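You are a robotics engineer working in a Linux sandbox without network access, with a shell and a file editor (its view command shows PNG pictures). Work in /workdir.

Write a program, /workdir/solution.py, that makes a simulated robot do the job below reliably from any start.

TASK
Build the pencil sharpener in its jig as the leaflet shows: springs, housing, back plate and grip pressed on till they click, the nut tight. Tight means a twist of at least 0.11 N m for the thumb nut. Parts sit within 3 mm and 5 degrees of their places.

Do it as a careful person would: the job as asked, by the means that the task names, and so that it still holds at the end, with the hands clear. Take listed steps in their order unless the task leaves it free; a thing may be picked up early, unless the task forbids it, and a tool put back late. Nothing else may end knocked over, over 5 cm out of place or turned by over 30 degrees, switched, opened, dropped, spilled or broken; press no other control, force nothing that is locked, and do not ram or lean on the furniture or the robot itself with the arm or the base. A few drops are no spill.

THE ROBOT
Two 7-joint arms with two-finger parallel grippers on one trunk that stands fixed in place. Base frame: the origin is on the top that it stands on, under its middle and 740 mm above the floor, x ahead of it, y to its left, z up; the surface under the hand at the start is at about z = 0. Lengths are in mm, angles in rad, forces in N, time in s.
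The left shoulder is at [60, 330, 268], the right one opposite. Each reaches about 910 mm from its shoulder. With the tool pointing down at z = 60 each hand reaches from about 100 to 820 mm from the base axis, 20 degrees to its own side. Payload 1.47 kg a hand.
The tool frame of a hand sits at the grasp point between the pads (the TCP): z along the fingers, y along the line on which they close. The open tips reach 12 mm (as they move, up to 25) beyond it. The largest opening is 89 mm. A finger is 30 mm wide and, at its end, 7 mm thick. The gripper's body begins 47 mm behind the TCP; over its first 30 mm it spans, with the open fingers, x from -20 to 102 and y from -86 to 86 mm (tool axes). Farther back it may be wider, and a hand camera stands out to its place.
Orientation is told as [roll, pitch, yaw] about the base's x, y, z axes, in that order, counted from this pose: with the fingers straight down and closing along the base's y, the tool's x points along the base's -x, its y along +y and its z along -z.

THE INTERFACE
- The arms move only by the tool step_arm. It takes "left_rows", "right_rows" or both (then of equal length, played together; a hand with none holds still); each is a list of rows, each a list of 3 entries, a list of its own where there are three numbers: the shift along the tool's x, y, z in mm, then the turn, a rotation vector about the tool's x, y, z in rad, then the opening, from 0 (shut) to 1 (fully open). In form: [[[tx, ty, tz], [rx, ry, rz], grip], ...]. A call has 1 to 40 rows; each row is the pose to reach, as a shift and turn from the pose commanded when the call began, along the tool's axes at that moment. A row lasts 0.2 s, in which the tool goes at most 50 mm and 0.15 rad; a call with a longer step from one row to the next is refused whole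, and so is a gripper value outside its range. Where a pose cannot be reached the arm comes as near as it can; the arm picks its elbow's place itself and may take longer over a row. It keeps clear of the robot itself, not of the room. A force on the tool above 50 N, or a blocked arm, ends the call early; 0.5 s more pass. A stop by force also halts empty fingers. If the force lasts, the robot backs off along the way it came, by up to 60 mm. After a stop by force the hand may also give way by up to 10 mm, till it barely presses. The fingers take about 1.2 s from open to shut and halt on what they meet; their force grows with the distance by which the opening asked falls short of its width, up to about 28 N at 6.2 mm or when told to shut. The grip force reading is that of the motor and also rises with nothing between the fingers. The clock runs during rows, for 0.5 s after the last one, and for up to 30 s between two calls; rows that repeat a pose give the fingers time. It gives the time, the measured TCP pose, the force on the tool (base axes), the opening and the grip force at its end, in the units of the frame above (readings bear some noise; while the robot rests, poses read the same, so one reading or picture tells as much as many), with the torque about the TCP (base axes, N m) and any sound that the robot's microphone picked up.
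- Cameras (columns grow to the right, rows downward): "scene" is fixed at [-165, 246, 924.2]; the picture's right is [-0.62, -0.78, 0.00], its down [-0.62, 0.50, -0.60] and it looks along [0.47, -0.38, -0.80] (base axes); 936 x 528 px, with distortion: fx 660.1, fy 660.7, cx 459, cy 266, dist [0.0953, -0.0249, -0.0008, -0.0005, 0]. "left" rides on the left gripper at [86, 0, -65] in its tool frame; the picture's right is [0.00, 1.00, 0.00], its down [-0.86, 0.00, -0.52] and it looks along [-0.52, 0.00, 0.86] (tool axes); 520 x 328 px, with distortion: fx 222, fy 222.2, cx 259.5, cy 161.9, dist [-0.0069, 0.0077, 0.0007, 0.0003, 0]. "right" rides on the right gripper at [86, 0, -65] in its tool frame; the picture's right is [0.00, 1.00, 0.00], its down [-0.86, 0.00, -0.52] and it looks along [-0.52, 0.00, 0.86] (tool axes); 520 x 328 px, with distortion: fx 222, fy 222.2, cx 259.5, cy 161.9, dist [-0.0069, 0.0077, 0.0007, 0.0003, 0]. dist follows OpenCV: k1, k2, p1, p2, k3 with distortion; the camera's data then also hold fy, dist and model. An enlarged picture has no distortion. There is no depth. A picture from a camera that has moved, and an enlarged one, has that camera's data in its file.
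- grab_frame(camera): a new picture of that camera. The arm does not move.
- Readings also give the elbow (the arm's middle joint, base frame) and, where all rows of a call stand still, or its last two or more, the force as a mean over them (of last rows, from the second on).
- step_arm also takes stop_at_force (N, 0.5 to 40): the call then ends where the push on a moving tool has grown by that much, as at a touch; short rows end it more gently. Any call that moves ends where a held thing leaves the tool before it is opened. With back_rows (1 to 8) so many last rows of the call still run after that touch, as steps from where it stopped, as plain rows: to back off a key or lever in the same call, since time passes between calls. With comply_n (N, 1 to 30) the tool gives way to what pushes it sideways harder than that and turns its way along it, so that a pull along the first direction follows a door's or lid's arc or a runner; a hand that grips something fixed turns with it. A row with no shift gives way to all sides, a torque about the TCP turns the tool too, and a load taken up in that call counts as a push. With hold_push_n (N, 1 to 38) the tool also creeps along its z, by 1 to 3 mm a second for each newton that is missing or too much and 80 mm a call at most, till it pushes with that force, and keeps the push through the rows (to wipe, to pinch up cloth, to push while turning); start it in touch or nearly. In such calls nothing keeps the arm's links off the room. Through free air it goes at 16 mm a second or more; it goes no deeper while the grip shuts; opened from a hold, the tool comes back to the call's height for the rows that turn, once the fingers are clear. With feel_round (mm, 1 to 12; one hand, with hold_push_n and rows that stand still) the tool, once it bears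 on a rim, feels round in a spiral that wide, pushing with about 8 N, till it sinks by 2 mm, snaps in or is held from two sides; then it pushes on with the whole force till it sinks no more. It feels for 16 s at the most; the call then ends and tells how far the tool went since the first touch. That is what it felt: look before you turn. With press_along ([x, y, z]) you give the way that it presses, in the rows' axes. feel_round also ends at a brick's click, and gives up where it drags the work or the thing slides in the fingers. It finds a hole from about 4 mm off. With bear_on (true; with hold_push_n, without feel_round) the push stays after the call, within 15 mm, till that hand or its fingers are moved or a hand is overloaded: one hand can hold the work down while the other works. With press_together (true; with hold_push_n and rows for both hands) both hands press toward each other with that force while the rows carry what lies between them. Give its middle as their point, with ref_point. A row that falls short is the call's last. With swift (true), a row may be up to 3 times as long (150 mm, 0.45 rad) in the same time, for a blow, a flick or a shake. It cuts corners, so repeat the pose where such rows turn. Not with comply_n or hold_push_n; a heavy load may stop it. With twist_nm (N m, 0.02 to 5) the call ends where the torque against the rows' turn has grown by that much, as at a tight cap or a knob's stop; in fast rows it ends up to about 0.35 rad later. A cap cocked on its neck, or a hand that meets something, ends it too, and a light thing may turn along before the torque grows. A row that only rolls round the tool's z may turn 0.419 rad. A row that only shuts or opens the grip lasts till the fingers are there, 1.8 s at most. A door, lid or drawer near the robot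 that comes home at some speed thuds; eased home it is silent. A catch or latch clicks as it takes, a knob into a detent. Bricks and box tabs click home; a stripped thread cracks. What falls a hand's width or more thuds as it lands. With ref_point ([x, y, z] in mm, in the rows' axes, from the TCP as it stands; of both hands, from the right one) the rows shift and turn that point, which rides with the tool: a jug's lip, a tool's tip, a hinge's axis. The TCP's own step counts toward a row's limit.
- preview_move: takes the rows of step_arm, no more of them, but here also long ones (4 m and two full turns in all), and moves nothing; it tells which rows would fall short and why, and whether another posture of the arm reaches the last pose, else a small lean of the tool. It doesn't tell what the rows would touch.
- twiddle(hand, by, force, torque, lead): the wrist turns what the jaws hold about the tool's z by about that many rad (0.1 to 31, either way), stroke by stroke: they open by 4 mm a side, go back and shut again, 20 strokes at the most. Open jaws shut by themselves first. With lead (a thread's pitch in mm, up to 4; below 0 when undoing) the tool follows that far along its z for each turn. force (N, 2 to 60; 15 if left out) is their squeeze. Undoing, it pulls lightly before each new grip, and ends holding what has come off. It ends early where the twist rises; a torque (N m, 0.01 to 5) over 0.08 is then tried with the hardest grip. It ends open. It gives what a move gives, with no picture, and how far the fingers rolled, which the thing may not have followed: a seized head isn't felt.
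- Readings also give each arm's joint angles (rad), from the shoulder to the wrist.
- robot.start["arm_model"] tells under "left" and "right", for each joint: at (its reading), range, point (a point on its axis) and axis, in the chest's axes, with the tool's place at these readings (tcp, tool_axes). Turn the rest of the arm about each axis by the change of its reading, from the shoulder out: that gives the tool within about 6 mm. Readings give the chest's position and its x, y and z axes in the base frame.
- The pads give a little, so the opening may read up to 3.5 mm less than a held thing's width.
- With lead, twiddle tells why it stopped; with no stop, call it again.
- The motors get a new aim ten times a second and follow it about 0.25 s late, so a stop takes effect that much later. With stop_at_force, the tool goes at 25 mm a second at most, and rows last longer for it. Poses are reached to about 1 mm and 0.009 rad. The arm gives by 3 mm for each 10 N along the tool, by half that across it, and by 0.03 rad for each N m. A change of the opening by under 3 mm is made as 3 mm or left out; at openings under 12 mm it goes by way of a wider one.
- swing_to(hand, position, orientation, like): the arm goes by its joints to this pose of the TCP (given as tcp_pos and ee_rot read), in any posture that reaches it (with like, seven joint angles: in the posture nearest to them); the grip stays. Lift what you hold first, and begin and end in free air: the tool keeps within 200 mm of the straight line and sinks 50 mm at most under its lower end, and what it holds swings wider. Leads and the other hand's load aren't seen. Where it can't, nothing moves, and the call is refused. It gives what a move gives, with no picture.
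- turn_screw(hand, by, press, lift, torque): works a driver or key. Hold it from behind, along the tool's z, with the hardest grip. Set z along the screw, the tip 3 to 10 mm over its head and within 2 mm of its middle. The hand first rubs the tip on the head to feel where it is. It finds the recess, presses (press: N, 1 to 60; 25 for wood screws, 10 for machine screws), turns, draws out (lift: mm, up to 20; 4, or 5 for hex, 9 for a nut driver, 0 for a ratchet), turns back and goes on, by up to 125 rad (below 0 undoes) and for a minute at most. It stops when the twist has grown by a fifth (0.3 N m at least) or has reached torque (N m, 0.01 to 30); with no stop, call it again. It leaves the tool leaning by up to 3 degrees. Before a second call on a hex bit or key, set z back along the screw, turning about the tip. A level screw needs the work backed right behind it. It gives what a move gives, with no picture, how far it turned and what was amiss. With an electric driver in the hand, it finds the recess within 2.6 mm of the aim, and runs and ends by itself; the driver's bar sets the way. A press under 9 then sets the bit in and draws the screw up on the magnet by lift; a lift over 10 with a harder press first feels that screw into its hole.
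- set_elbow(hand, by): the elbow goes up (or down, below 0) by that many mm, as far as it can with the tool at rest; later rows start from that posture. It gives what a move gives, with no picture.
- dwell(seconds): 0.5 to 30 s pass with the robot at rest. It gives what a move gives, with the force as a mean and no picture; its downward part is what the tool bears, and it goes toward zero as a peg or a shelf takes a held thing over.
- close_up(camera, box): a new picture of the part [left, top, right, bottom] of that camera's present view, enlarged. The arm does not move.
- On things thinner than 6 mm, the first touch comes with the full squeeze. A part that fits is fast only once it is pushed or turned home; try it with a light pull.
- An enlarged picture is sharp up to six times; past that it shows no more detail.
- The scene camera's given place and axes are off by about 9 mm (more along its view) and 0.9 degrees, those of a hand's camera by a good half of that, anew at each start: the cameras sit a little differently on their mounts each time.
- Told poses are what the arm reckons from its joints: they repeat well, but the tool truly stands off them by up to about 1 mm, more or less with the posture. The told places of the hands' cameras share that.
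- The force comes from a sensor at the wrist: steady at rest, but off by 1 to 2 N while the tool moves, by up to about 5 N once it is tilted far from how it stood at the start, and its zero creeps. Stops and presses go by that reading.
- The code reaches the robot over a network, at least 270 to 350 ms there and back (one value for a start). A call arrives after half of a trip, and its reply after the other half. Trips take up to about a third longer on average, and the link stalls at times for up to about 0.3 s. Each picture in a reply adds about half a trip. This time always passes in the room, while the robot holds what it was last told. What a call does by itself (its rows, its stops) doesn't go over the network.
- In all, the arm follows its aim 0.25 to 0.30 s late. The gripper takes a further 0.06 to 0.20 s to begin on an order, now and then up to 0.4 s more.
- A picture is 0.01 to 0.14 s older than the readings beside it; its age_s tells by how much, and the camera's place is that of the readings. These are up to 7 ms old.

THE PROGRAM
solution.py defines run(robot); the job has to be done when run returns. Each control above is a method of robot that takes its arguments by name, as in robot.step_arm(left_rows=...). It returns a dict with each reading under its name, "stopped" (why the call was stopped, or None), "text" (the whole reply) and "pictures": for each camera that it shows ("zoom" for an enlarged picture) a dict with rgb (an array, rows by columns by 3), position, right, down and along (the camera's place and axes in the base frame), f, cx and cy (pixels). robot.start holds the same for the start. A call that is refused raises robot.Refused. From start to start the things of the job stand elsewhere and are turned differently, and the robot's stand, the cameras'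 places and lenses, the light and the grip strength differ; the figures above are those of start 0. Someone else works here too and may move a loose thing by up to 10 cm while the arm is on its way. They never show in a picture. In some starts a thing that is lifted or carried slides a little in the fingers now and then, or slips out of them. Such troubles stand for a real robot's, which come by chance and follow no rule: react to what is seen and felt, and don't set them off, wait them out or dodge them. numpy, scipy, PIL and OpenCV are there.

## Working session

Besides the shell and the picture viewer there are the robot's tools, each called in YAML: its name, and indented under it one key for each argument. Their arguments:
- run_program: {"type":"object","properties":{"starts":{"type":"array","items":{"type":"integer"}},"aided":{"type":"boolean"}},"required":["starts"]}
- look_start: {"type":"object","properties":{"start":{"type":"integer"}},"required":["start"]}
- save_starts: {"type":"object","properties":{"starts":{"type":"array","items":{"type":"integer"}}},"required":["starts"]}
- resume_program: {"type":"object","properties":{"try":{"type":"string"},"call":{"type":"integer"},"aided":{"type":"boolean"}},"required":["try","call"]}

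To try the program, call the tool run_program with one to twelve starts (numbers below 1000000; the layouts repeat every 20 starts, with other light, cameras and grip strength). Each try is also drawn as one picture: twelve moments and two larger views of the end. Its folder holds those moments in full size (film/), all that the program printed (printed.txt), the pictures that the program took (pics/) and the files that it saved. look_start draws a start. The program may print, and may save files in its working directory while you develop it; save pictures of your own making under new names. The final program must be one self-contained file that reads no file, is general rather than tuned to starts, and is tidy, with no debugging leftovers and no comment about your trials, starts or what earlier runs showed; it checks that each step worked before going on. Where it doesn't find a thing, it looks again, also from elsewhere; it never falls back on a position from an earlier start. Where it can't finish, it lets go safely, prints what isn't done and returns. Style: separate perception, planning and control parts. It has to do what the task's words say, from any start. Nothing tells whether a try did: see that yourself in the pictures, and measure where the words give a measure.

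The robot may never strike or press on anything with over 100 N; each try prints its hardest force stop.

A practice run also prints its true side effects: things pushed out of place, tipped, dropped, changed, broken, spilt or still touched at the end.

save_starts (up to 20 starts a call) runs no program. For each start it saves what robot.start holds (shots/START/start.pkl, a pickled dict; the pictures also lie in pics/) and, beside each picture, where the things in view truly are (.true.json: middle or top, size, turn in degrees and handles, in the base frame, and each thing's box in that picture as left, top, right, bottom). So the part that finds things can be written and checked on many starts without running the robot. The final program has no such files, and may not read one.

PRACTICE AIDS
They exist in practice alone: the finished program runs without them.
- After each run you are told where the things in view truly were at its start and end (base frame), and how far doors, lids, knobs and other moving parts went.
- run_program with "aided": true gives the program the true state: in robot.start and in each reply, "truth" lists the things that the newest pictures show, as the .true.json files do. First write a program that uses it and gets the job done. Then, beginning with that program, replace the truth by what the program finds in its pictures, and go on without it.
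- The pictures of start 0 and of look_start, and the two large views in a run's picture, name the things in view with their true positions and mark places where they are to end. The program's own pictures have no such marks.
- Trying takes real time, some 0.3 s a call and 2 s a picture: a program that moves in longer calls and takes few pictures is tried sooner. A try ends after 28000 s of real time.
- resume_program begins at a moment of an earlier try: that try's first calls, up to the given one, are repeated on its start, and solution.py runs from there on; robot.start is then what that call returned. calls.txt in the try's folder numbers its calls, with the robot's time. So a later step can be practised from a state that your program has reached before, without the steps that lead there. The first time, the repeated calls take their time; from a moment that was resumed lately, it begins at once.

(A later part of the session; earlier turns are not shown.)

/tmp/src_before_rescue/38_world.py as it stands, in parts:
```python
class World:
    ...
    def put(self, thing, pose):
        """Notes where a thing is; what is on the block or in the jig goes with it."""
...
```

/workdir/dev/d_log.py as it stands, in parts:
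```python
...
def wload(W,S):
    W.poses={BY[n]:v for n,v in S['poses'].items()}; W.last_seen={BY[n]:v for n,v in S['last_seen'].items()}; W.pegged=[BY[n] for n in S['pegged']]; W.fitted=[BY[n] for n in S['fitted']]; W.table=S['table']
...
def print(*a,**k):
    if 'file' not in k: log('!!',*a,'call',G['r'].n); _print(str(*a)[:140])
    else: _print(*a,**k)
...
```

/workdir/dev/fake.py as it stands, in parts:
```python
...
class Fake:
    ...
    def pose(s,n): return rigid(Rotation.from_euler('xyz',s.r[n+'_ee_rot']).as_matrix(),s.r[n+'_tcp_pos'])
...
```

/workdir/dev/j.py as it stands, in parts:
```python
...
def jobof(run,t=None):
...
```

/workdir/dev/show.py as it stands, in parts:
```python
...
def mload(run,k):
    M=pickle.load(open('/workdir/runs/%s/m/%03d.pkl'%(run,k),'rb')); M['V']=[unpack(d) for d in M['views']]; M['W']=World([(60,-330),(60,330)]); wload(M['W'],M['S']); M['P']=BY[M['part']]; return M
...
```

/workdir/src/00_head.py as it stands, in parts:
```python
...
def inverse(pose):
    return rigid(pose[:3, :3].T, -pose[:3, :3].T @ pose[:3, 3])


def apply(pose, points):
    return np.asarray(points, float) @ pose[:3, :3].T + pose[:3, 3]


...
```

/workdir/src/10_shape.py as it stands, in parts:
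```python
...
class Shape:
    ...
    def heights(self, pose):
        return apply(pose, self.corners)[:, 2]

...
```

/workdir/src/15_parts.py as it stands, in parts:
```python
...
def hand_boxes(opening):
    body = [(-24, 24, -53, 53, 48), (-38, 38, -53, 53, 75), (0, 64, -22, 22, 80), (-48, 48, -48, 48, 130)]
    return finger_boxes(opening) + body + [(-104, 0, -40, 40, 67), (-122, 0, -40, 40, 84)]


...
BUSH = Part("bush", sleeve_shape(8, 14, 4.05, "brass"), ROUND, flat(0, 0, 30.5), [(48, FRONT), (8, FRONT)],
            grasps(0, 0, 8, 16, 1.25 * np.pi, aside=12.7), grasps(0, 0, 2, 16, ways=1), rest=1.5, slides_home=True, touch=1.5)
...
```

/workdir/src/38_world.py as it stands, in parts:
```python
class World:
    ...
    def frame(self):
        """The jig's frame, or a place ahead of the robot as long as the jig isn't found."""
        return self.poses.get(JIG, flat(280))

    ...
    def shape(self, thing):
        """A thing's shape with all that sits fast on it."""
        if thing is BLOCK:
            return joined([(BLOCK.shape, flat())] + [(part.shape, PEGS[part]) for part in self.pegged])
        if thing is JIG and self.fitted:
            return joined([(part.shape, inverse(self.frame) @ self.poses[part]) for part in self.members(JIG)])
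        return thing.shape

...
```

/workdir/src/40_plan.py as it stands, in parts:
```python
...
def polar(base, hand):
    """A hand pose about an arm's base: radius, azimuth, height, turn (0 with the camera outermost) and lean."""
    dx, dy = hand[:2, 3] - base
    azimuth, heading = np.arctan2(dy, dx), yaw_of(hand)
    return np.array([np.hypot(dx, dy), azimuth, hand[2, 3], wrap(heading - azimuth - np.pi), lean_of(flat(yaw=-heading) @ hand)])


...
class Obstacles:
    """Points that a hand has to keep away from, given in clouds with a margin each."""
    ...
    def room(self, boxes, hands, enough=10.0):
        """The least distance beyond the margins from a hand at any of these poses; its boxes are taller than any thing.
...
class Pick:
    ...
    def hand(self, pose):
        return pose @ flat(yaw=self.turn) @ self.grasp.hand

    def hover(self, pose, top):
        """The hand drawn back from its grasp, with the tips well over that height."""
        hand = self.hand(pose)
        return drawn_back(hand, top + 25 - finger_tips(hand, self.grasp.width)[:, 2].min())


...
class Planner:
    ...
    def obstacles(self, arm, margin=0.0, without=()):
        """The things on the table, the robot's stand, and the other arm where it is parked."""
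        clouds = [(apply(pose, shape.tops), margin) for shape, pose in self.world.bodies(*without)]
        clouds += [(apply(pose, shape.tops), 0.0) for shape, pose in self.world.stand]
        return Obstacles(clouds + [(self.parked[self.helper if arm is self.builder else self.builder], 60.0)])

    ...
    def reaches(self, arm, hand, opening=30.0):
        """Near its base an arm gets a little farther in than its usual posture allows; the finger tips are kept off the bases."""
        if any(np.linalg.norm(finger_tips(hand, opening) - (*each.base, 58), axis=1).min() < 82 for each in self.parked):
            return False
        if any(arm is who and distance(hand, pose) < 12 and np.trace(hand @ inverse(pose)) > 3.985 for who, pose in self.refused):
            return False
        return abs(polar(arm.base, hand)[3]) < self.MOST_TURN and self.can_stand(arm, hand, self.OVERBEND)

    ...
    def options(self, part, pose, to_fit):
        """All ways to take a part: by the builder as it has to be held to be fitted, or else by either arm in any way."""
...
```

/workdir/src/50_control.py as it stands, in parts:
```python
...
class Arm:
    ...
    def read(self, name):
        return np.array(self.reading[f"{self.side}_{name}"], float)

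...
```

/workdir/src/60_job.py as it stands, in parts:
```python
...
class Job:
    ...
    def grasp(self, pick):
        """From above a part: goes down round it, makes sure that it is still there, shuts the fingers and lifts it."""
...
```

```bash
cd /workdir && cat src/00_head.py src/38_world.py; cat /tmp/a.py; cat dev/j.py
```

```text
"""Builds the pencil sharpener in its jig, step by step as the leaflet shows.

Sections: geometry, part models, perception, planning, control, the job.
Lengths are in mm, angles in rad, forces in N.  Poses are 4x4 matrices.
A hand's frame has its origin at the TCP, z towards the wrist and x away from the camera.
The jig's frame has its origin under the spindle, on the table, and x towards the chuck's tabs.
"""
from contextlib import suppress
from copy import copy
from dataclasses import dataclass, field, replace
from functools import cached_property, partial
from itertools import islice, product

import cv2
import numpy as np
from scipy.spatial import ConvexHull, Delaunay, cKDTree
from scipy.spatial.transform import Rotation

# =============================================================================
# Geometry
# =============================================================================

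def rigid(rotation=np.eye(3), position=(0, 0, 0)):
    pose = np.eye(4)
    pose[:3, :3], pose[:3, 3] = rotation, position
    return pose


def flat(x=0.0, y=0.0, z=0.0, yaw=0.0):
    """Pose of an upright thing."""
    c, s = np.cos(yaw), np.sin(yaw)
    return rigid([[c, -s, 0], [s, c, 0], [0, 0, 1]], (x, y, z))


def leaning(lean):
    """A turn about y that tips z towards -x."""
    return from_vector([0, 0, 0, 0, -lean, 0])


def inverse(pose):
    return rigid(pose[:3, :3].T, -pose[:3, :3].T @ pose[:3, 3])


def apply(pose, points):
    return np.asarray(points, float) @ pose[:3, :3].T + pose[:3, 3]


def apply_all(poses, points):
    """One point, or one for each, moved by each of many poses."""
    return (poses[:, :3, :3] @ np.asarray(points)[..., None])[..., 0] + poses[:, :3, 3]


def from_vector(vector):
    """Pose from a shift and a rotation vector, or many poses from as many rows."""
    vector = np.array(vector, float)
    pose = np.zeros((*vector.shape[:-1], 4, 4))
    pose[..., :3, :3], pose[..., :3, 3], pose[..., 3, 3] = Rotation.from_rotvec(vector[..., 3:]).as_matrix(), vector[..., :3], 1
    return pose


def to_vector(pose):
    return np.r_[pose[:3, 3], Rotation.from_matrix(pose[:3, :3]).as_rotvec()]


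def shifted(pose, dx=0.0, dy=0.0, dz=0.0):
    return flat(dx, dy, dz) @ pose


def yaw_of(pose):
    return float(np.arctan2(-pose[0, 1], pose[1, 1]))


def upright(pose):
    return flat(*pose[:3, 3], yaw_of(pose))


def between(a, b, share):
    return a @ from_vector(share * to_vector(inverse(a) @ b))


def steps_along(poses, shift, turn):
    """The poses after the first, with others put between them so that no step is longer than this shift and turn."""
    path = []
    for start, goal in zip(poses, poses[1:]):
        step = to_vector(inverse(start) @ goal)
        n = int(max(1, np.ceil(np.linalg.norm(step[:3]) / shift), np.ceil(np.linalg.norm(step[3:]) / turn)))
        path += [between(start, goal, (i + 1) / n) for i in range(n)]
    return path


def distance(a, b):
    return float(np.linalg.norm(a[:3, 3] - b[:3, 3]))


def distance_across(a, b):
    return float(np.linalg.norm(a[:2, 3] - b[:2, 3]))


def grid(low, high, step):
    x, y = np.meshgrid(np.arange(low[0] + step / 2, high[0], step), np.arange(low[1] + step / 2, high[1], step))
    return np.c_[x.ravel(), y.ravel()]


def at_height(xy, z):
    return np.c_[xy, np.full(len(xy), z)]


def tilt_of(pose):
    return float(np.arccos(np.clip(pose[2, 2], -1, 1)))


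def lean_of(pose):
    return float(np.arctan2(-pose[0, 2], pose[2, 2]))


def wrap(angle, period=2 * np.pi):
    return (angle + period / 2) % period - period / 2


def unit(vectors):
    return vectors / np.maximum(np.linalg.norm(vectors, axis=-1, keepdims=True), 1e-9)


def cross2(a, b):
    return a[..., 0] * b[..., 1] - a[..., 1] * b[..., 0]


class World:
    """Where the things stand, which parts are still on their pegs, and which are in the jig."""

    AREA = np.array([(-280, -580), (220, 520)])
    ROOM_ENDS = (350, 540)
    SEEN, SEATED = 0.3, 0.4

    def __init__(self, bases):
        self.stand = [(TRUNK, flat())] + [(ARM_BASE, flat(*base)) for base in bases]
        self.poses, self.last_seen, self.pegged, self.fitted = {}, {}, list(PEGS), []
        self.table, self.touched = np.zeros((0, 2)), set()

    @property
    def frame(self):
        """The jig's frame, or a place ahead of the robot as long as the jig isn't found."""
        return self.poses.get(JIG, flat(280))

    @property
    def top(self):
        """The height of what is built so far."""
        return max(self.poses[part][2, 3] + part.shape.height for part in [JIG, *self.fitted])

    def holds(self, skeleton):
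        """Whether an arm keeps well off the walls beyond the table, or at least no nearer to them than its shoulder."""
        points = apply(inverse(self.frame), skeleton)[:, :2]
        return bool((points < np.maximum(self.ROOM_ENDS, points[0] + 20)).all())

    def bodies(self, *without):
        return [(thing.shape, pose) for thing, pose in self.poses.items() if thing not in without]

    def around(self, pose, *without):
        """The bodies that may hide something at this place."""
        return [(shape, at) for shape, at in self.stand + self.bodies(LEAFLET, *without) if distance(at, pose) < shape.radius + 140]

    def members(self, thing):
        """The thing itself and what sits fast on it."""
        riders = {BLOCK: self.pegged, JIG: [part for part in self.fitted if part not in TURNING]}
        return [thing] + riders.get(thing, [])

    def shape(self, thing):
        """A thing's shape with all that sits fast on it."""
        if thing is BLOCK:
            return joined([(BLOCK.shape, flat())] + [(part.shape, PEGS[part]) for part in self.pegged])
        if thing is JIG and self.fitted:
            return joined([(part.shape, inverse(self.frame) @ self.poses[part]) for part in self.members(JIG)])
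        return thing.shape

    def holder(self, part):
        return BLOCK if part in self.pegged else part

    def loose(self):
        """The things that stand on the table by themselves, the largest first."""
        things = [BLOCK] + [part for part in STEPS if part not in self.pegged + self.fitted]
        return sorted(things, key=lambda thing: -len(thing.shape.tops) * thing.shape.spacing ** 2)

    def put(self, thing, pose):
        """Notes where a thing is; what is on the block or in the jig goes with it."""
        if thing is BLOCK:
            self.poses.update({part: pose @ PEGS[part] for part in self.pegged})
        if thing is JIG:
            self.poses.update({part: pose @ inverse(self.frame) @ self.poses[part] for part in self.fitted})
        self.poses[thing] = self.last_seen[thing] = pose
        if abs(pose[2, 3]) < 3:
            self.table = np.r_[self.table, apply(pose, thing.shape.corners[::3])[:, :2]]

    def forget(self, thing):
        for member in self.members(thing):
            self.poses.pop(member, None)

    def lift(self, part):
        """Notes that a part is in a hand."""
        self.forget(part)
        self.pegged = [other for other in self.pegged if other is not part]

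    def foreseen(self, part):
        """The world as it will be when this part's turn has come."""
        later = copy(self)
        later.fitted = STEPS[:STEPS.index(part)]
        later.poses = {**self.poses, **{other: self.frame @ other.seat for other in later.fitted}}
        return later

    def cells(self):
        """Points all over the part of the table where things may stand."""
        return apply(self.frame, at_height(grid(*self.AREA, 25), 0))

    def open_table(self, view):
        """The mask of the pixels that show the part of the table where things may be."""
        points = apply(inverse(self.frame), view.onto_plane(np.indices(view.size).T, 0))[..., :2]
        inside = ((points > self.AREA[0]) & (points < self.AREA[1])).all(-1)
        return inside * view.free_of(self.stand + self.bodies(JIG, BLOCK, *STEPS))

    def seek(self, thing, views):
        """The best fit for a thing that stands somewhere on the table."""
        cells = self.cells()[:, :2]
        fit = search(views, self.shape(thing), thing.turns, cells.min(0), cells.max(0), self.stand + self.bodies())
        return replace(fit, pose=thing.shape.on_table(fit.pose))

    def seek_fallen(self, part, views, place=None):
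        """The best fit for a part that may also lie on its side, or on the things near a place."""
        known = self.bodies(LEAFLET)
        strays = [StrayEdges(view, self.open_table(view), known) for view in views]
        tops = np.vstack([apply(pose, shape.tops) for shape, pose in known])
        tops = [] if place is None else tops[np.linalg.norm(tops[:, :2] - place[:2, 3], axis=1) < 110, 2]
        return best_of([self.seek(part, views), *(search_fallen(strays, part, levels, known) for levels in ([0], tops) if len(levels))])

    def review(self, views):
        """Forgets the loose things that these views don't show where they were."""
        for thing in self.loose():
            if thing in self.poses:
                shape, pose = self.shape(thing), self.poses[thing]
                others = self.around(pose, *self.members(thing))
                if share_in_view(views, shape, pose, others) > 0.8:
                    fit = examine(views, shape, pose, thing.turns, others)
                    if fit.score < 0.8 * thing.sure or distance(fit.pose, pose) > 6:
                        self.forget(thing)

    def locate(self, thing, views, doubt):
        """Measures a thing's place from near by, given how far off it may be; tells whether it is there."""
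        shape, pose = self.shape(thing), self.poses[thing]
        spread = (doubt, doubt, 0.1, 1e-4, 1e-4, 1e-4 if thing.turns == ROUND and tilt_of(pose) < 0.1 else 0.03 * doubt)
        widths = (2.5, 1.5, 0.8, 0.4, 0.2, 0.2)[0 if doubt > 2 else 1:]
        fit = refine(views, shape, pose, spread, self.around(pose, *self.members(thing)), widths, flat(*pose[:3, 3]))
        if fit.score > self.SEEN:
            self.put(thing, fit.pose)
        return fit.score > self.SEEN

    def locate_jig(self, views, extra):
        others = extra + [(part.shape, self.poses[part]) for part in self.fitted if part in TURNING]
        fit = refine(views, self.shape(JIG), self.frame, (0.7, 0.7, 0.3, 1e-4, 1e-4, 0.003), others, (0.8, 0.4, 0.2, 0.2))
        if fit.score > self.SEEN:
            self.put(JIG, upright(fit.pose))

    def locate_fitted(self, part, views, extra):
        """Measures how a part sits in the jig.  The spindle leans in its bush and turns by itself."""
        pose = self.poses[part]
        others = extra + self.around(pose, part)
        if part is SPINDLE:
            fit, *turned = (refine(views, part.shape, pose @ flat(yaw=turn), (0.4, 0.4, 0.05, 0.015, 0.015, 0.1), others,
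                                   (1.2, 0.8, 0.4, 0.2, 0.15), pivot=pose @ flat(z=10)) for turn in (0, -0.25, 0.25))
            fit = best_of(turned) if best_of(turned).score > fit.score + 0.02 else fit
        else:
            spread = (0.5, 0.5, 0.05, 1e-4, 1e-4, 1e-4 if part.turns == ROUND else 0.03)
            fit = refine(views, part.shape, pose, spread, others, (0.8, 0.4, 0.2, 0.2))
        if fit.score > 0.9 * part.sure:
            self.poses[part] = fit.pose
        if part is SPINDLE and ROLLER in self.fitted:
            self.poses[ROLLER] = self.target(ROLLER, SPINDLE, 28)

    def seated(self, part, views):
        """Whether the views show a part in its seat."""
        pose = self.poses[part]
        spread = (1, 1, 0.3, 0.015, 0.03 if part is CRANK else 0.015, 1e-4 if part.turns == ROUND else 0.05)
        fit = refine(views, part.shape, pose, spread, self.around(pose, part))
        if fit.score < self.SEATED or distance(fit.pose, pose) > 2.2:
            return False
        if part not in (CRANK, NUT):
            self.locate_fitted(part, views, [])
        return True

    def locate_spindle(self, views):
        """Finds which way the spindle's arm points; gives the angle from its place."""
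        pose = self.poses[SPINDLE]
        fit = find_heading(views, SPINDLE.shape, pose, (0.5, 0.5, 0.3, 0.015, 0.015, 0.1), self.around(pose, SPINDLE))
        self.poses[SPINDLE] = pose @ flat(yaw=yaw_of(fit.pose) - yaw_of(pose))
        return wrap(yaw_of(fit.pose) - yaw_of(self.frame @ SPINDLE.seat))

    def locate_crank(self, views):
        """Finds which way the crank points; gives the angle from its place, or None."""
        seat = self.frame @ CRANK.seat
        shape = joined([(CRANK.shape, flat())] + [(GRIP.shape, inverse(CRANK.seat) @ GRIP.seat)] * (GRIP in self.fitted))
        fit = find_heading(views, shape, seat, (0.5, 0.5, 0.3, 0.005, 0.03, 0.1), self.around(seat, CRANK, GRIP))
        if fit.score < self.SEEN:
            return None
        self.poses[CRANK] = flat(*fit.pose[:2, 3], seat[2, 3], yaw_of(fit.pose))
        self.poses.update({part: self.poses[CRANK] @ inverse(CRANK.seat) @ part.seat for part in (NUT, GRIP) if part in self.fitted})
        return wrap(yaw_of(fit.pose) - yaw_of(seat))

    def locate_held(self, part, grasp, held, views):
        """A part's pose in the hand's frame, and whether it has slid from how it was held.

        It slides in the plane of the pads, and any way but down takes more proof.
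        """
        hand = views[0].hand
        pose, pivot = hand @ held, hand @ flat(-grasp.aside, 0, 6 - finger_reach(grasp.width))
        others, twist = self.around(pose, part), 1e-4 if part.turns == ROUND else 0.1
        firm = refine(views, part.shape, pose, (1, 1, 0.2, 0.003, 0.01, twist if part is SPINDLE else twist / 5), others, pivot=pivot)

        def slides(shifts, drops, tips):
            return [shifted(pivot @ flat(x) @ leaning(tip) @ inverse(pivot) @ pose, dz=-drop) for x, drop, tip in product(shifts, drops, tips)]

        def credit(fit):
            shift = apply(fit.pose, part.shape.middle) - apply(pose, part.shape.middle)
            return fit.score - 0.06 - np.clip(0.02 * (np.hypot(*shift[:2]) + max(0.0, shift[2])), 0.02, 0.2)

        guesses = slides([0], (0, 5), (0, -0.2, 0.2))
        if firm.score < 0.5:
            guesses += likeliest(views, part.shape, slides((-6, 0, 6), range(0, 36, 5), np.linspace(-0.9, 0.9, 13)), others, 6)
        loose = max((refine(views, part.shape, guess, (3, 1, 3, 0.003, 0.12, twist), others, (2, 1.2, 0.8, 0.4, 0.2, 0.2), pivot)
                     for guess in guesses), key=credit)
        slid = credit(loose) > firm.score
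        fit = loose if slid else firm
        return replace(fit, pose=inverse(hand) @ fit.pose), slid

    def target(self, part, base, height):
        """Where a part has to go, judged by the part that it meets on its way down from that height."""
        seat = self.frame @ part.seat
        met, last = (self.poses[other] @ inverse(other.seat) @ part.seat for other in (base, part.halts[-1][1]))
        turns_with_it = part.turns != ROUND and part.halts[-1][1].turns != ROUND
        return flat(*apply(met, (0, 0, height / 2))[:2], seat[2, 3], yaw_of(last if turns_with_it else seat))


exec(open('/workdir/dev/j.py').read())
np.set_printoptions(suppress=True,linewidth=200,precision=2)
for run,k in (('046_start114',75),('046_start125',80),('046_start108',107)):
    job=jobof(run); W=job.world; P=job.planner
    M=mload(run,k); wload(W,M['S']); pose=M['pose']; W.put(SPINDLE,pose)
    print(run,'ends in jig frame',apply(inverse(W.frame)@pose,[(0,0,0),(0,0,84)]).round())
    ob=P.obstacles(job.builder,without=[SPINDLE]); itself = Obstacles([(apply(pose, points), 0.0) for points in (SPINDLE.shape.tops, SPINDLE.shape.corners)])
    n=0
    for pick in P.options(SPINDLE,pose,False):
        boxes, hands = hand_boxes(pick.grasp.opening), [pick.hand(pose), pick.hover(pose, SPINDLE.shape.heights(pose).max())]
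        r=ob.room(boxes,hands); s=itself.room(boxes,hands[:1])
        if r>0 and s>0: print('  ',round(pick.cost,1),pick.grasp.lean,pick.grasp.aside,pick.grasp.gape,round(r,1),round(s,1),P.reaches(job.builder,hands[0]),polar(job.builder.base,hands[0])); n+=1
        if n>5: break
    print(len(P.options(SPINDLE,pose,False)),P.pick(SPINDLE) is not None)
import sys
exec(open('/workdir/dev/show.py').read().split("if __name__")[0])
def jobof(run,t=None):
    fs=sorted(glob.glob('runs/%s/st_*.pkl'%run),key=lambda f:float(f.split('st_')[-1][:-4]))
    if t: fs=[f for f in fs if float(f.split('st_')[-1][:-4])<=t]
    S=pickle.load(open(fs[-1],'rb'))
    class R: start=S['start']
    job=Job(R); wload(job.world,S['W']); job.planner.choose_parking(job.builder)
    for a in(job.builder,job.helper):
        a.__dict__.update(S['arms'][a.side])
        if a.side==S['arm']: job.arm=a
    return job
```

```bash
cd /workdir && cat > /tmp/b.py <<'E'
exec(open('/workdir/dev/j.py').read())
np.set_printoptions(suppress=True,linewidth=200,precision=2)
run,k='046_start132',59
job=jobof(run); W=job.world; P=job.planner
M=mload(run,k); wload(W,M['S']); pose=M['pose']; part=BUSH; W.put(part,pose)
print(pose, job.builder.base, job.helper.base, W.frame[:2,3])
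print({t.name:p[:2,3].round() for t,p in W.poses.items()})
itself = Obstacles([(apply(pose, points), 0.0) for points in (part.shape.tops, part.shape.corners)])
for pick in P.options(part,pose,False):
    ob=P.obstacles(pick.arm,without=[part])
    boxes, hands = hand_boxes(pick.grasp.opening), [pick.hand(pose), pick.hover(pose, part.shape.heights(pose).max())]
    r=ob.room(boxes,hands); s=itself.room(boxes,hands[:1])
    print(pick.arm.side,round(pick.cost,1),pick.grasp.lean,pick.grasp.aside,pick.grasp.gape,round(r,1),round(s,1),P.reaches(pick.arm,hands[0]),polar(pick.arm.base,hands[0]))
E
python /tmp/b.py 2>&1 | cut -c1-220 | head -70; grep -n "^!!" runs/046_start132/log.txt | cut -c1-200 | head -30
```

```text
[[  0.1    0.98   0.16 202.36]
 [ -0.    -0.16   0.99 -97.64]
 [  1.    -0.1   -0.01   8.23]
 [  0.     0.     0.     1.  ]] [  60.1 -329.9] [ 60.1 330.1] [ 245.74 -170.27]
{'jig': array([ 246., -170.]), 'leaflet': array([488., -76.]), 'spindle': array([ 299., -308.]), 'roller': array([ 294., -363.]), 'pegged block': array([ 293., -378.]), 'back plate': array([315., -18.]), 'ring gear': arr
right 0.7 -1.1 -16 12 -1.0 6.0 False [294.45   1.05  26.58  -2.78  -1.1 ]
right 0.9 -1.1 -16 12 -1.0 6.0 False [294.45   1.05  28.3   -2.78  -1.1 ]
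right 0.9 0.65 13 12 -1.0 6.0 True [285.47   1.04  30.55   0.37   0.65]
right 1.1 0.65 13 12 -1.0 6.0 True [285.47   1.04  32.27   0.37   0.65]
right 1.2 0.47 13 12 -1.0 6.0 True [280.51   1.03  30.49   0.38   0.47]
right 1.4 0.47 13 12 -1.0 6.0 True [280.51   1.03  32.21   0.38   0.47]
right 1.4 -1.1 -16 5 -1.0 2.5 False [294.45   1.05  26.58  -2.78  -1.1 ]
right 1.6 -1.1 -16 5 -1.0 2.5 False [294.45   1.05  28.3   -2.78  -1.1 ]
right 1.6 0.65 13 5 -1.0 2.5 True [285.47   1.04  30.55   0.37   0.65]
right 1.8 0.65 13 5 -1.0 2.5 True [285.47   1.04  32.27   0.37   0.65]
right 1.9 0.47 13 5 -1.0 2.5 True [280.51   1.03  30.49   0.38   0.47]
right 2.1 0.47 13 5 -1.0 2.5 True [280.51   1.03  32.21   0.38   0.47]
right 2.6 0 -13 12 -1.0 6.0 True [292.6    1.05  25.95   0.36  -0.  ]
right 2.6 0 0 12 -1.0 6.0 True [280.48   1.03  25.95   0.38  -0.  ]
right 2.6 0 13 12 -1.0 6.0 True [268.44   1.02  25.95   0.4   -0.  ]
right 2.6 -1.1 -16 12 -1.0 6.0 False [266.61   1.01  26.58   0.4   -1.1 ]
right 2.8 0 -13 12 -1.0 6.0 True [292.6    1.05  27.67   0.36  -0.  ]
right 2.8 0 0 12 -1.0 6.0 True [280.48   1.03  27.67   0.38  -0.  ]
right 2.8 0 13 12 -1.0 6.0 True [268.44   1.02  27.67   0.4   -0.  ]
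right 2.8 -1.1 -16 12 -1.0 6.0 False [266.61   1.01  28.3    0.4   -1.1 ]
left 3.1 -1.1 -16 12 -1.0 6.0 True [429.86  -1.22  26.58  -0.51  -1.1 ]
right 3.2 0 -13 12 -1.0 6.0 True [268.44   1.02  25.95  -2.75   0.  ]
right 3.2 0.65 13 12 -1.0 6.0 True [275.5    1.03  30.55  -2.76   0.65]
right 3.2 0.47 13 12 -1.0 6.0 True [280.44   1.03  30.49  -2.76   0.47]
right 3.2 0 0 12 -1.0 6.0 True [280.48   1.03  25.95  -2.76   0.  ]
right 3.2 0 13 12 -1.0 6.0 True [292.6    1.05  25.95  -2.78   0.  ]
right 3.3 0 -14 8 -1.0 3.9 True [284.25   0.98  25.92  -1.14   0.  ]
right 3.3 0 0 8 -1.0 3.9 True [278.73   1.03  25.92  -1.19   0.  ]
right 3.3 0 14 8 -1.0 3.9 True [273.82   1.08  25.92  -1.24   0.  ]
left 3.3 -1.1 -16 12 -1.0 6.0 True [429.86  -1.22  28.3   -0.51  -1.1 ]
right 3.3 0 -13 5 -1.0 2.5 True [292.6    1.05  25.95   0.36  -0.  ]
right 3.3 0 0 5 -1.0 2.5 True [280.48   1.03  25.95   0.38  -0.  ]
right 3.3 0 13 5 -1.0 2.5 True [268.44   1.02  25.95   0.4   -0.  ]
right 3.3 -1.1 -16 5 -1.0 2.5 False [266.61   1.01  26.58   0.4   -1.1 ]
right 3.4 0 -13 12 -1.0 6.0 True [268.44   1.02  27.67  -2.75   0.  ]
right 3.4 0.65 13 12 -1.0 6.0 True [275.5    1.03  32.27  -2.76   0.65]
right 3.4 0.47 13 12 -1.0 6.0 True [280.44   1.03  32.21  -2.76   0.47]
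right 3.4 0 0 12 -1.0 6.0 True [280.48   1.03  27.67  -2.76   0.  ]
right 3.4 0 13 12 -1.0 6.0 True [292.6    1.05  27.67  -2.78   0.  ]
right 3.4 0 -14 8 -1.0 3.9 True [273.82   1.08  25.92   1.91  -0.  ]
right 3.5 0 0 8 -1.0 3.9 True [278.73   1.03  25.92   1.95  -0.  ]
right 3.5 0 14 8 -1.0 3.9 True [284.25   0.98  25.92   2.    -0.  ]
right 3.5 0 -13 5 -1.0 2.5 True [292.6    1.05  27.67   0.36  -0.  ]
right 3.5 0 0 5 -1.0 2.5 True [280.48   1.03  27.67   0.38  -0.  ]
right 3.5 0 13 5 -1.0 2.5 True [268.44   1.02  27.67   0.4   -0.  ]
right 3.5 -1.1 -16 5 -1.0 2.5 False [266.61   1.01  28.3    0.4   -1.1 ]
left 3.8 -1.1 -16 5 -1.0 2.5 True [429.86  -1.22  26.58  -0.51  -1.1 ]
right 3.9 0 -13 5 -1.0 2.5 True [268.44   1.02  25.95  -2.75   0.  ]
right 3.9 0.65 13 5 -1.0 2.5 True [275.5    1.03  30.55  -2.76   0.65]
right 3.9 0.47 13 5 -1.0 2.5 True [280.44   1.03  30.49  -2.76   0.47]
right 3.9 0 0 5 -1.0 2.5 True [280.48   1.03  25.95  -2.76   0.  ]
right 3.9 0 13 5 -1.0 2.5 True [292.6    1.05  25.95  -2.78   0.  ]
left 4.0 -1.1 -16 5 -1.0 2.5 True [429.86  -1.22  28.3   -0.51  -1.1 ]
right 4.1 0 -13 5 -1.0 2.5 True [268.44   1.02  27.67  -2.75   0.  ]
right 4.1 0.65 13 5 -1.0 2.5 True [275.5    1.03  32.27  -2.76   0.65]
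right 4.1 0.47 13 5 -1.0 2.5 True [280.44   1.03  32.21  -2.76   0.47]
right 4.1 0 0 5 -1.0 2.5 True [280.48   1.03  27.67  -2.76   0.  ]
right 4.1 0 13 5 -1.0 2.5 True [292.6    1.05  27.67  -2.78   0.  ]
left 4.4 0.65 13 12 -1.0 6.0 True [438.3   -1.23  30.55   2.65   0.65]
left 4.6 0.65 13 12 -1.0 6.0 True [438.3   -1.23  32.27   2.65   0.65]
left 4.7 0.47 13 12 -1.0 6.0 True [442.99  -1.24  30.49   2.65   0.47]
left 4.9 0.47 13 12 -1.0 6.0 True [442.99  -1.24  32.21   2.65   0.47]
left 5.1 0.65 13 5 -1.0 2.5 True [438.3   -1.23  30.55   2.65   0.65]
left 5.3 0.65 13 5 -1.0 2.5 True [438.3   -1.23  32.27   2.65   0.65]
left 5.4 0.47 13 5 -1.0 2.5 True [442.99  -1.24  30.49   2.65   0.47]
30:!! Setback in 'fit the chuck': the fingers didn't get hold of the collar. call 82
127:!! Setback in 'fit the bush': dropped on purpose. call 272
130:!! Setback in 'fit the bush': there is no way to take the bush. call 286
133:!! Setback in 'fit the bush': there is no way to take the bush. call 301
136:!! Setback in 'fit the bush': there is no way to take the bush. call 316
139:!! Setback in 'fit the bush': there is no way to take the bush. call 331
142:!! Setback in 'fit the bush': there is no way to take the bush. call 346
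145:!! Setback in 'fit the bush': there is no way to take the bush. call 361
148:!! Setback in 'fit the bush': there is no way to take the bush. call 376
151:!! Setback in 'fit the bush': there is no way to take the bush. call 391
154:!! Setback in 'fit the bush': there is no way to take the bush. call 406
155:!! Stopped: can't fit the bush call 411
```

```bash
cd /workdir && cat > /tmp/b.py <<'E'
exec(open('/workdir/dev/j.py').read())
np.set_printoptions(suppress=True,linewidth=200,precision=2)
run,k='046_start132',59
job=jobof(run); W=job.world; P=job.planner
M=mload(run,k); wload(W,M['S']); pose=M['pose']; part=BUSH; W.put(part,pose)
for t,p in W.poses.items():
    pts=apply(p,t.shape.tops); d=np.linalg.norm(pts[:,:2]-pose[:2,3],axis=1)
    print(t.name,p[:3,3].round(),round(d.min()),round(pts[d.argmin(),2]))
print(apply(inverse(W.frame),pose[:3,3]))
E
python /tmp/b.py 2>&1 | cut -c1-220 | head -70; python dev/crop.py 046_start132:59 2>&1 | tail -3 | cut -c1-200
```

```text
jig [ 246. -170.    1.] 8 4
leaflet [488. -76.   0.] 185 18
spindle [ 299. -308.    2.] 224 17
roller [ 294. -363.   12.] 275 34
pegged block [ 293. -378.    0.] 195 12
back plate [315. -18.   0.] 97 11
ring gear [ 147. -404.    0.] 290 8
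drawer [188. -55.   0.] 20 54
crank [ 206. -472.    0.] 365 8
thumb nut [  72. -433.    0.] 347 13
grip [ 158. -503.    0.] 399 20
housing [318. 227.   0.] 313 52
chuck [ 246. -170.   11.] 56 22
front plate [ 246. -171.   23.] 44 31
spring 1 [ 262. -153.   31.] 77 60
spring 2 [ 229. -187.   31.] 88 60
bush [202. -98.   8.] 14 0
[-43.46  72.58   7.64]
```

View /workdir/pics/o.png

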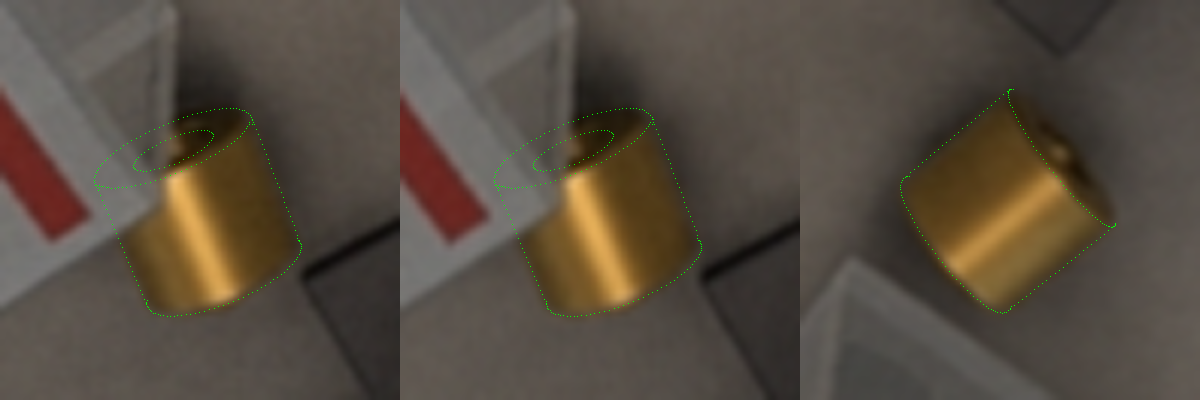

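```bash
cd /workdir && sed -n 18,45p runs/046_start132/log.txt | cut -c1-260; sed -n 70,95p runs/046_start132/calls.txt | cut -c1-200; cat dev/d_log.py
```

```text
   seek collar 0.17 [  95.95 -201.01]
   seek bush 0.88 [ 101.24 -201.76]
   seek housing 0.89 [317.94 226.75]
   seek collar 0.66 [ 133.26 -285.29]
   survey missing [] t99.6
== saved after find the parts call 66
== fit the chuck call 66 t 105.1 real 147 cpu 17 pics 25
   # 70 preview right hand would fall short: row 7 (row 7: the arm would meet the robot's body; short by 25.0 mm and 0.0 rad; no clear posture reaches the last pose from here; it does with the tool turned by [-0.209, -0.122, 0.105] rad about the base axes)
   approach right FETCH [113.45   0.61  62.74   0.2    0.5 ] w18 aside3 lean0.5 c5.7 t124.2
  001 locate collar 0.68 [2.0 -0.0 -0.0|-0.000 0.000 0.000] True truth[-0.3  0.3 -0.3] yaw -92.0 tilt 0
  002 locate collar 0.67 [-0.3 0.1 0.0|-0.000 0.000 0.000] True truth[-0.   0.2 -0.3] yaw -92.0 tilt 0
  003 locate_held collar 0.82 (firm 0.61 loose 0.82) SLID [-2.6 -0.9 -3.0|0.002 -0.235 0.001]  truth[ 0.2 -0.  -0.5] yaw -95.0 tilt 0
!! Setback in 'fit the chuck': the fingers didn't get hold of the collar. call 82
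   approach right FETCH [223.79   1.5   95.98  -0.61  -0.  ] w5 aside0 lean0 c0.9 t144.6
  004 locate chuck 0.56 [-0.1 0.2 -0.3|-0.000 -0.000 0.002] True truth[ 0.6  0.3 -0.1] yaw -69.0 tilt 0
  005 locate chuck 0.79 [-0.2 0.1 -0.2|-0.000 -0.000 -0.003] True truth[0.8 0.3 0.1] yaw -69.0 tilt 0
  006 locate_held chuck 0.78 (firm 0.78 loose 0.78) [-0.3 -0.4 -0.3|0.003 0.001 0.005]  truth[0.9 0.4 0.3] yaw -69.0 tilt 0
  007 locate_held chuck 0.80 (firm 0.80 loose 0.80) [-0.3 -0.4 -0.4|0.003 0.002 0.005]  truth[0.6 0.3 0.3] yaw -69.0 tilt 0
   grasp w 4.8 now 4.8 F[-0.4  0.3 -0.5]
  008 locate_held chuck 0.80 (firm 0.80 loose 0.80) [-0.3 -0.4 -0.4|0.004 0.002 0.005]  truth[0.6 0.3 0.3] yaw -69.0 tilt 0
   # 104 step_arm touch  [196.7, 2.1, 44.5] t 171.8
   set_down [358.75   1.18  79.5    0.49  -0.  ]
   approach right fit [364.95   1.23  94.53  -0.07  -0.  ] w46 aside0.0 lean0.0 c0.0 t184.2
  009 locate chuck 0.53 [-0.2 0.1 -0.3|-0.000 -0.000 -0.001] True truth[ 0.8  0.9 -0.1] yaw -24.0 tilt 0
  010 locate chuck 0.71 [0.1 0.2 -0.1|-0.000 -0.000 0.004] True truth[ 0.9  0.7 -0.1] yaw -24.0 tilt 0
  011 locate_held chuck 0.73 (firm 0.73 loose 0.74) [-0.4 -0.2 -0.4|0.006 0.003 0.004]  truth[ 0.7  0.9 -0.2] yaw -24.0 tilt 0
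  012 locate_held chuck 0.75 (firm 0.75 loose 0.75) [-0.4 -0.3 -0.6|0.005 0.003 0.005]  truth[0.9 0.2 0.2] yaw -24.0 tilt 0
   grasp w 45.9 now 45.9 F[-0.3  0.2 -0.2]
70 113.3 s preview_move
71 115.1 s step_arm
72 116.4 s swing_to
73 118.2 s step_arm
74 118.6 s preview_move
75 120.0 s step_arm
76 124.2 s step_arm
77 124.5 s close_up
78 127.3 s step_arm
79 127.6 s close_up
80 130.3 s step_arm
81 130.7 s close_up
82 133.3 s step_arm
83 136.3 s step_arm
84 138.3 s swing_to
85 140.8 s step_arm
86 141.2 s preview_move
87 142.6 s step_arm
88 144.6 s step_arm
89 144.9 s close_up
90 148.3 s step_arm
91 148.6 s close_up
92 150.5 s step_arm
93 150.8 s close_up
94 153.5 s step_arm
95 153.9 s close_up


import pickle,time,os,glob,re,traceback
cv2.setNumThreads(1)
np.set_printoptions(suppress=True,linewidth=200,precision=2)
ALL=[JIG,BLOCK,LEAFLET]+STEPS; BY={p.name:p for p in ALL}
LOG=open('log.txt','w',buffering=1); T0=time.time(); G={}
def log(*a): print(*a,file=LOG)
def pv(p):
    v=to_vector(p); return '[%.1f %.1f %.1f|%.3f %.3f %.3f]'%tuple(v)
TN={'drawer':'clear drawer','roller':'fluted roller','grip':'crank grip','spring 1':'feed spring','spring 2':'feed spring'}
class Count:
    def __init__(s,r,n,start): s.r=r; s.n=n; s.start=start; s.Refused=r.Refused; s.truth=[]; s.t=r.start['time_s']; s.pics=0
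    def __getattr__(s,k):
        def f(**a):
            s.n+=1
            try: rep=getattr(s.r,k)(**a)
            except s.r.Refused as e: log('   #',s.n,k,'REFUSED',str(e)[:300]); raise
            s.t=rep.get('time_s',s.t); s.truth=rep.get('truth',[]); s.pics+=k=='close_up'
            if k=='preview_move' and 'every row is in reach' not in rep['text']: log('   #',s.n,'preview',rep['text'][:260].replace('\n',' '))
            if rep.get('stopped') or rep.get('heard'): log('   #',s.n,k,re.sub('stopped in .*the force on the tool changed by as much.*','touch',str(rep.get('stopped')))[:200],rep.get('heard') or '',rep.get('right_tcp_pos'),'t',s.t)
            return rep
        return f
def wstate(W): return dict(poses={p.name:v for p,v in W.poses.items()},last_seen={p.name:v for p,v in W.last_seen.items()},pegged=[p.name for p in W.pegged],fitted=[p.name for p in W.fitted],table=W.table)
def wload(W,S):
    W.poses={BY[n]:v for n,v in S['poses'].items()}; W.last_seen={BY[n]:v for n,v in S['last_seen'].items()}; W.pegged=[BY[n] for n in S['pegged']]; W.fitted=[BY[n] for n in S['fitted']]; W.table=S['table']
def vpack(v): return dict(png=cv2.imencode('.png',v.rgb)[1],f=v.focal,cx=v.centre[0],cy=v.centre[1],hand=v.hand,opening=v.opening,mount=inverse(v.hand)@v.pose)
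ALLFITS=[]
_refine=refine
def refine(*a,**k):
    f=_refine(*a,**k); ALLFITS.append((f,a[2])); return f
def tru(part,pose):
    n=TN.get(part.name,part.name); T=[t for t in G['r'].truth if t['name']==n]
    if not T: return ''
    c=(part.shape.corners.min(0)+part.shape.corners.max(0))/2; c=apply(pose,c); t=min(T,key=lambda t:np.linalg.norm(t['centre']-c))
    return 'truth%s yaw %s tilt %s'%((t['centre']-c).round(1),t['yaw'],t.get('tilt'))
def watch(name):
    fn=getattr(World,name)
    def w(W,*a):
        S=wstate(W); n0=len(ALLFITS); r=fn(W,*a); FITS=ALLFITS[n0:]; part=a[0] if isinstance(a[0],Part) else JIG if name=='locate_jig' else SPINDLE if name=='locate_spindle' else CRANK
        V=[x for x in a if isinstance(x,list) and x and isinstance(x[0],View)][0]; G['k']=G.get('k',0)+1
        if FITS:
            f,p0=FITS[0] if name=='seated' else max(FITS,key=lambda x:x[0].score); d=pv(inverse(p0)@f.pose)
            if name=='locate_fitted' and part is SPINDLE: f=Fit(W.poses[part],f.score)
            if name=='locate_held': d='(firm %.2f loose %.2f) '%(FITS[0][0].score,max(x[0].score for x in FITS[1:]))+('SLID ' if r[1] else '')+pv(r[0].pose@a[1].hand); f=Fit(V[0].hand@r[0].pose,r[0].score)
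            if name in('locate_fitted','locate_crank','seated','locate_spindle'): d+=' seat '+pv(inverse(W.frame@part.seat)@f.pose)
            if name!='spot' or part in W.poses: log('  %03d'%G['k'],name,part.name,'%.2f'%f.score,d if name!='spot' else pv(W.poses[part]),r if isinstance(r,(bool,np.bool_)) else '',tru(part,f.pose) if name not in('spot','locate_jig') else '')
            if name!='spot': pickle.dump(dict(name=name,part=part.name,S=S,views=[vpack(v) for v in V],pose=f.pose,start=p0,held=a[2] if name=='locate_held' else None,grasp=a[1].__dict__ if name=='locate_held' else None,extra=[x[1] for x in a[-1]] if name in('locate_jig','locate_fitted') else None,truth=G['r'].truth),open('m/%03d.pkl'%G['k'],'wb'))
        return r
    setattr(World,name,w)
for n in('locate','locate_jig','locate_fitted','seated','locate_crank','locate_held','locate_spindle'): watch(n)
def after(cls,name,say):
    fn=getattr(cls,name)
    def w(s,*a,**k):
        r=fn(s,*a,**k); log('  ',name,say(s,r,*a)); return r
    setattr(cls,name,w)
after(Job,'approach',lambda s,r,p:f"{r.arm.side} {'fit' if r.to_fit else 'FETCH'} {polar(r.arm.base,s.arm.aim)} w{r.grasp.width} aside{r.grasp.aside} lean{r.grasp.lean} c{r.cost:.1f} t{G['r'].t}")
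after(Job,'grasp',lambda s,r,p:f"w {s.arm.load_width} now {s.arm.opening} F{s.arm.read('ft_force')}")
after(Job,'feel_down',lambda s,r,t,g,e:f"{pv(inverse(s.load.hand_for(t))@s.builder.pose)} F{s.builder.read('ft_force')} w{s.builder.opening}")
after(Job,'line_up',lambda s,r,h,b:f"{h} {pv(inverse(s.load.hand_for(shifted(r,dz=h)))@s.builder.pose)}")
after(Job,'calibrate',lambda s,r,a:f"{a.side} {pv(inverse(a.told_mount)@a.mount)} jig {pv(s.world.frame)}")
after(Job,'survey',lambda s,r,*a:f"missing {[p.name for p in a[0] if p not in s.world.poses]} t{G['r'].t}")
def _sf(s,r,p,V,place=None):
    G['k']=G.get('k',0)+1; pickle.dump(dict(name='seek_fallen',part=p.name,S=wstate(s),views=[vpack(v) for v in V],pose=r.pose,place=place,truth=G['r'].truth),open('m/%03d.pkl'%G['k'],'wb'))
    return f"{G['k']:03d} {p.name} {r.score:.2f} at {r.pose[:3,3]} tilt {tilt_of(r.pose):.2f} views {len(V)} {tru(p,r.pose)}"
after(World,'seek_fallen',_sf)
after(World,'seek',lambda s,r,p,V:f"{p.name} {r.score:.2f} {r.pose[:2,3]}")
after(Job,'set_down',lambda s,r:f"{polar(s.arm.base,s.arm.aim)}")
_follow=Arm.follow
def follow(s,poses,*a,**k):
    a0=s.aim; r=_follow(s,poses,*a,**k)
    if r=='the arm fell short': log('   SHORT',polar(s.base,a0),'->',polar(s.base,poses[-1]),'at',polar(s.base,s.pose),'J',s.read('joint angles'),s.reading['text'][:400].replace('\n',' '))
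    return r
Arm.follow=follow
after(Arm,'press',lambda s,r:f"{r} z{s.pose[2,3]:.1f}")
after(Arm,'roll',lambda s,r,a:f"{a:.2f} z{s.pose[2,3]:.1f} w{s.opening}")
after(Arm,'twiddle',lambda s,r,*a:f"{s.reading['text'].split('fingers rolled')[-1][:90]!r}")
_persist=Job.persist
def persist(s,name,step):
    r=G['r']; log('==',name,'call',r.n,'t',r.t,'real',round(time.time()-T0),'cpu',round(time.process_time()),'pics',r.pics)
    _persist(s,name,step)
    if G['aided'] and name.split()[0] in('run','tighten','turn'):
        r.close_up(camera='right',box=[100,20,420,222]); log('   truth',[(t['name'],t['centre'],t['yaw'],t.get('tilt')) for t in r.truth if t['name'] in('crank','spindle','thumb nut')],'jig yaw',round(np.degrees(yaw_of(s.world.frame)),1))
    r.dwell(seconds=.5)
    S=dict(W=wstate(s.world),n=r.n,start=r.start,left=len(s.todo)-1,arm=s.arm.side,arms={a.side:{k:getattr(a,k) for k in('reading','aim','grip','mount','calibrated')} for a in(s.builder,s.helper)})
    pickle.dump(S,open('st_%.1f.pkl'%r.t,'wb')); log('== saved after',name,'call',r.n)
Job.persist=persist
_print=print
def print(*a,**k):
    if 'file' not in k: log('!!',*a,'call',G['r'].n); _print(str(*a)[:140])
    else: _print(*a,**k)
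def run(robot):
    os.makedirs('m',exist_ok=True); t=robot.start['time_s']; S=None; G['aided']='truth' in robot.start
    if t>0:
        for f in sorted(glob.glob('/workdir/runs/*/st_%.1f.pkl'%t)):
            C=pickle.load(open(f,'rb'))
            if np.allclose(C['arms']['right']['aim'][:3,3],robot.start['right_tcp_pos'],atol=4): S=C
    r=G['r']=Count(robot,S['n'] if S else 0,S['start'] if S else robot.start); job=Job(r)
    if S:
        wload(job.world,S['W']); job.planner.choose_parking(job.builder); job.todo=job.todo[-S['left']:]
        for a in(job.builder,job.helper):
            a.__dict__.update(S['arms'][a.side])
            if a.side==S['arm']: job.arm=a
    if 'hook' in globals(): hook(job)
    try:
        job.run(); print('The sharpener is built.')
    except Stuck as reason:
        job.let_go(); print(f'Stopped: {reason}')
    except Exception:
        log(traceback.format_exc()); raise
    log('== end call',r.n,'t',r.t,'real',round(time.time()-T0),'cpu',round(time.process_time()),'pics',r.pics)
```

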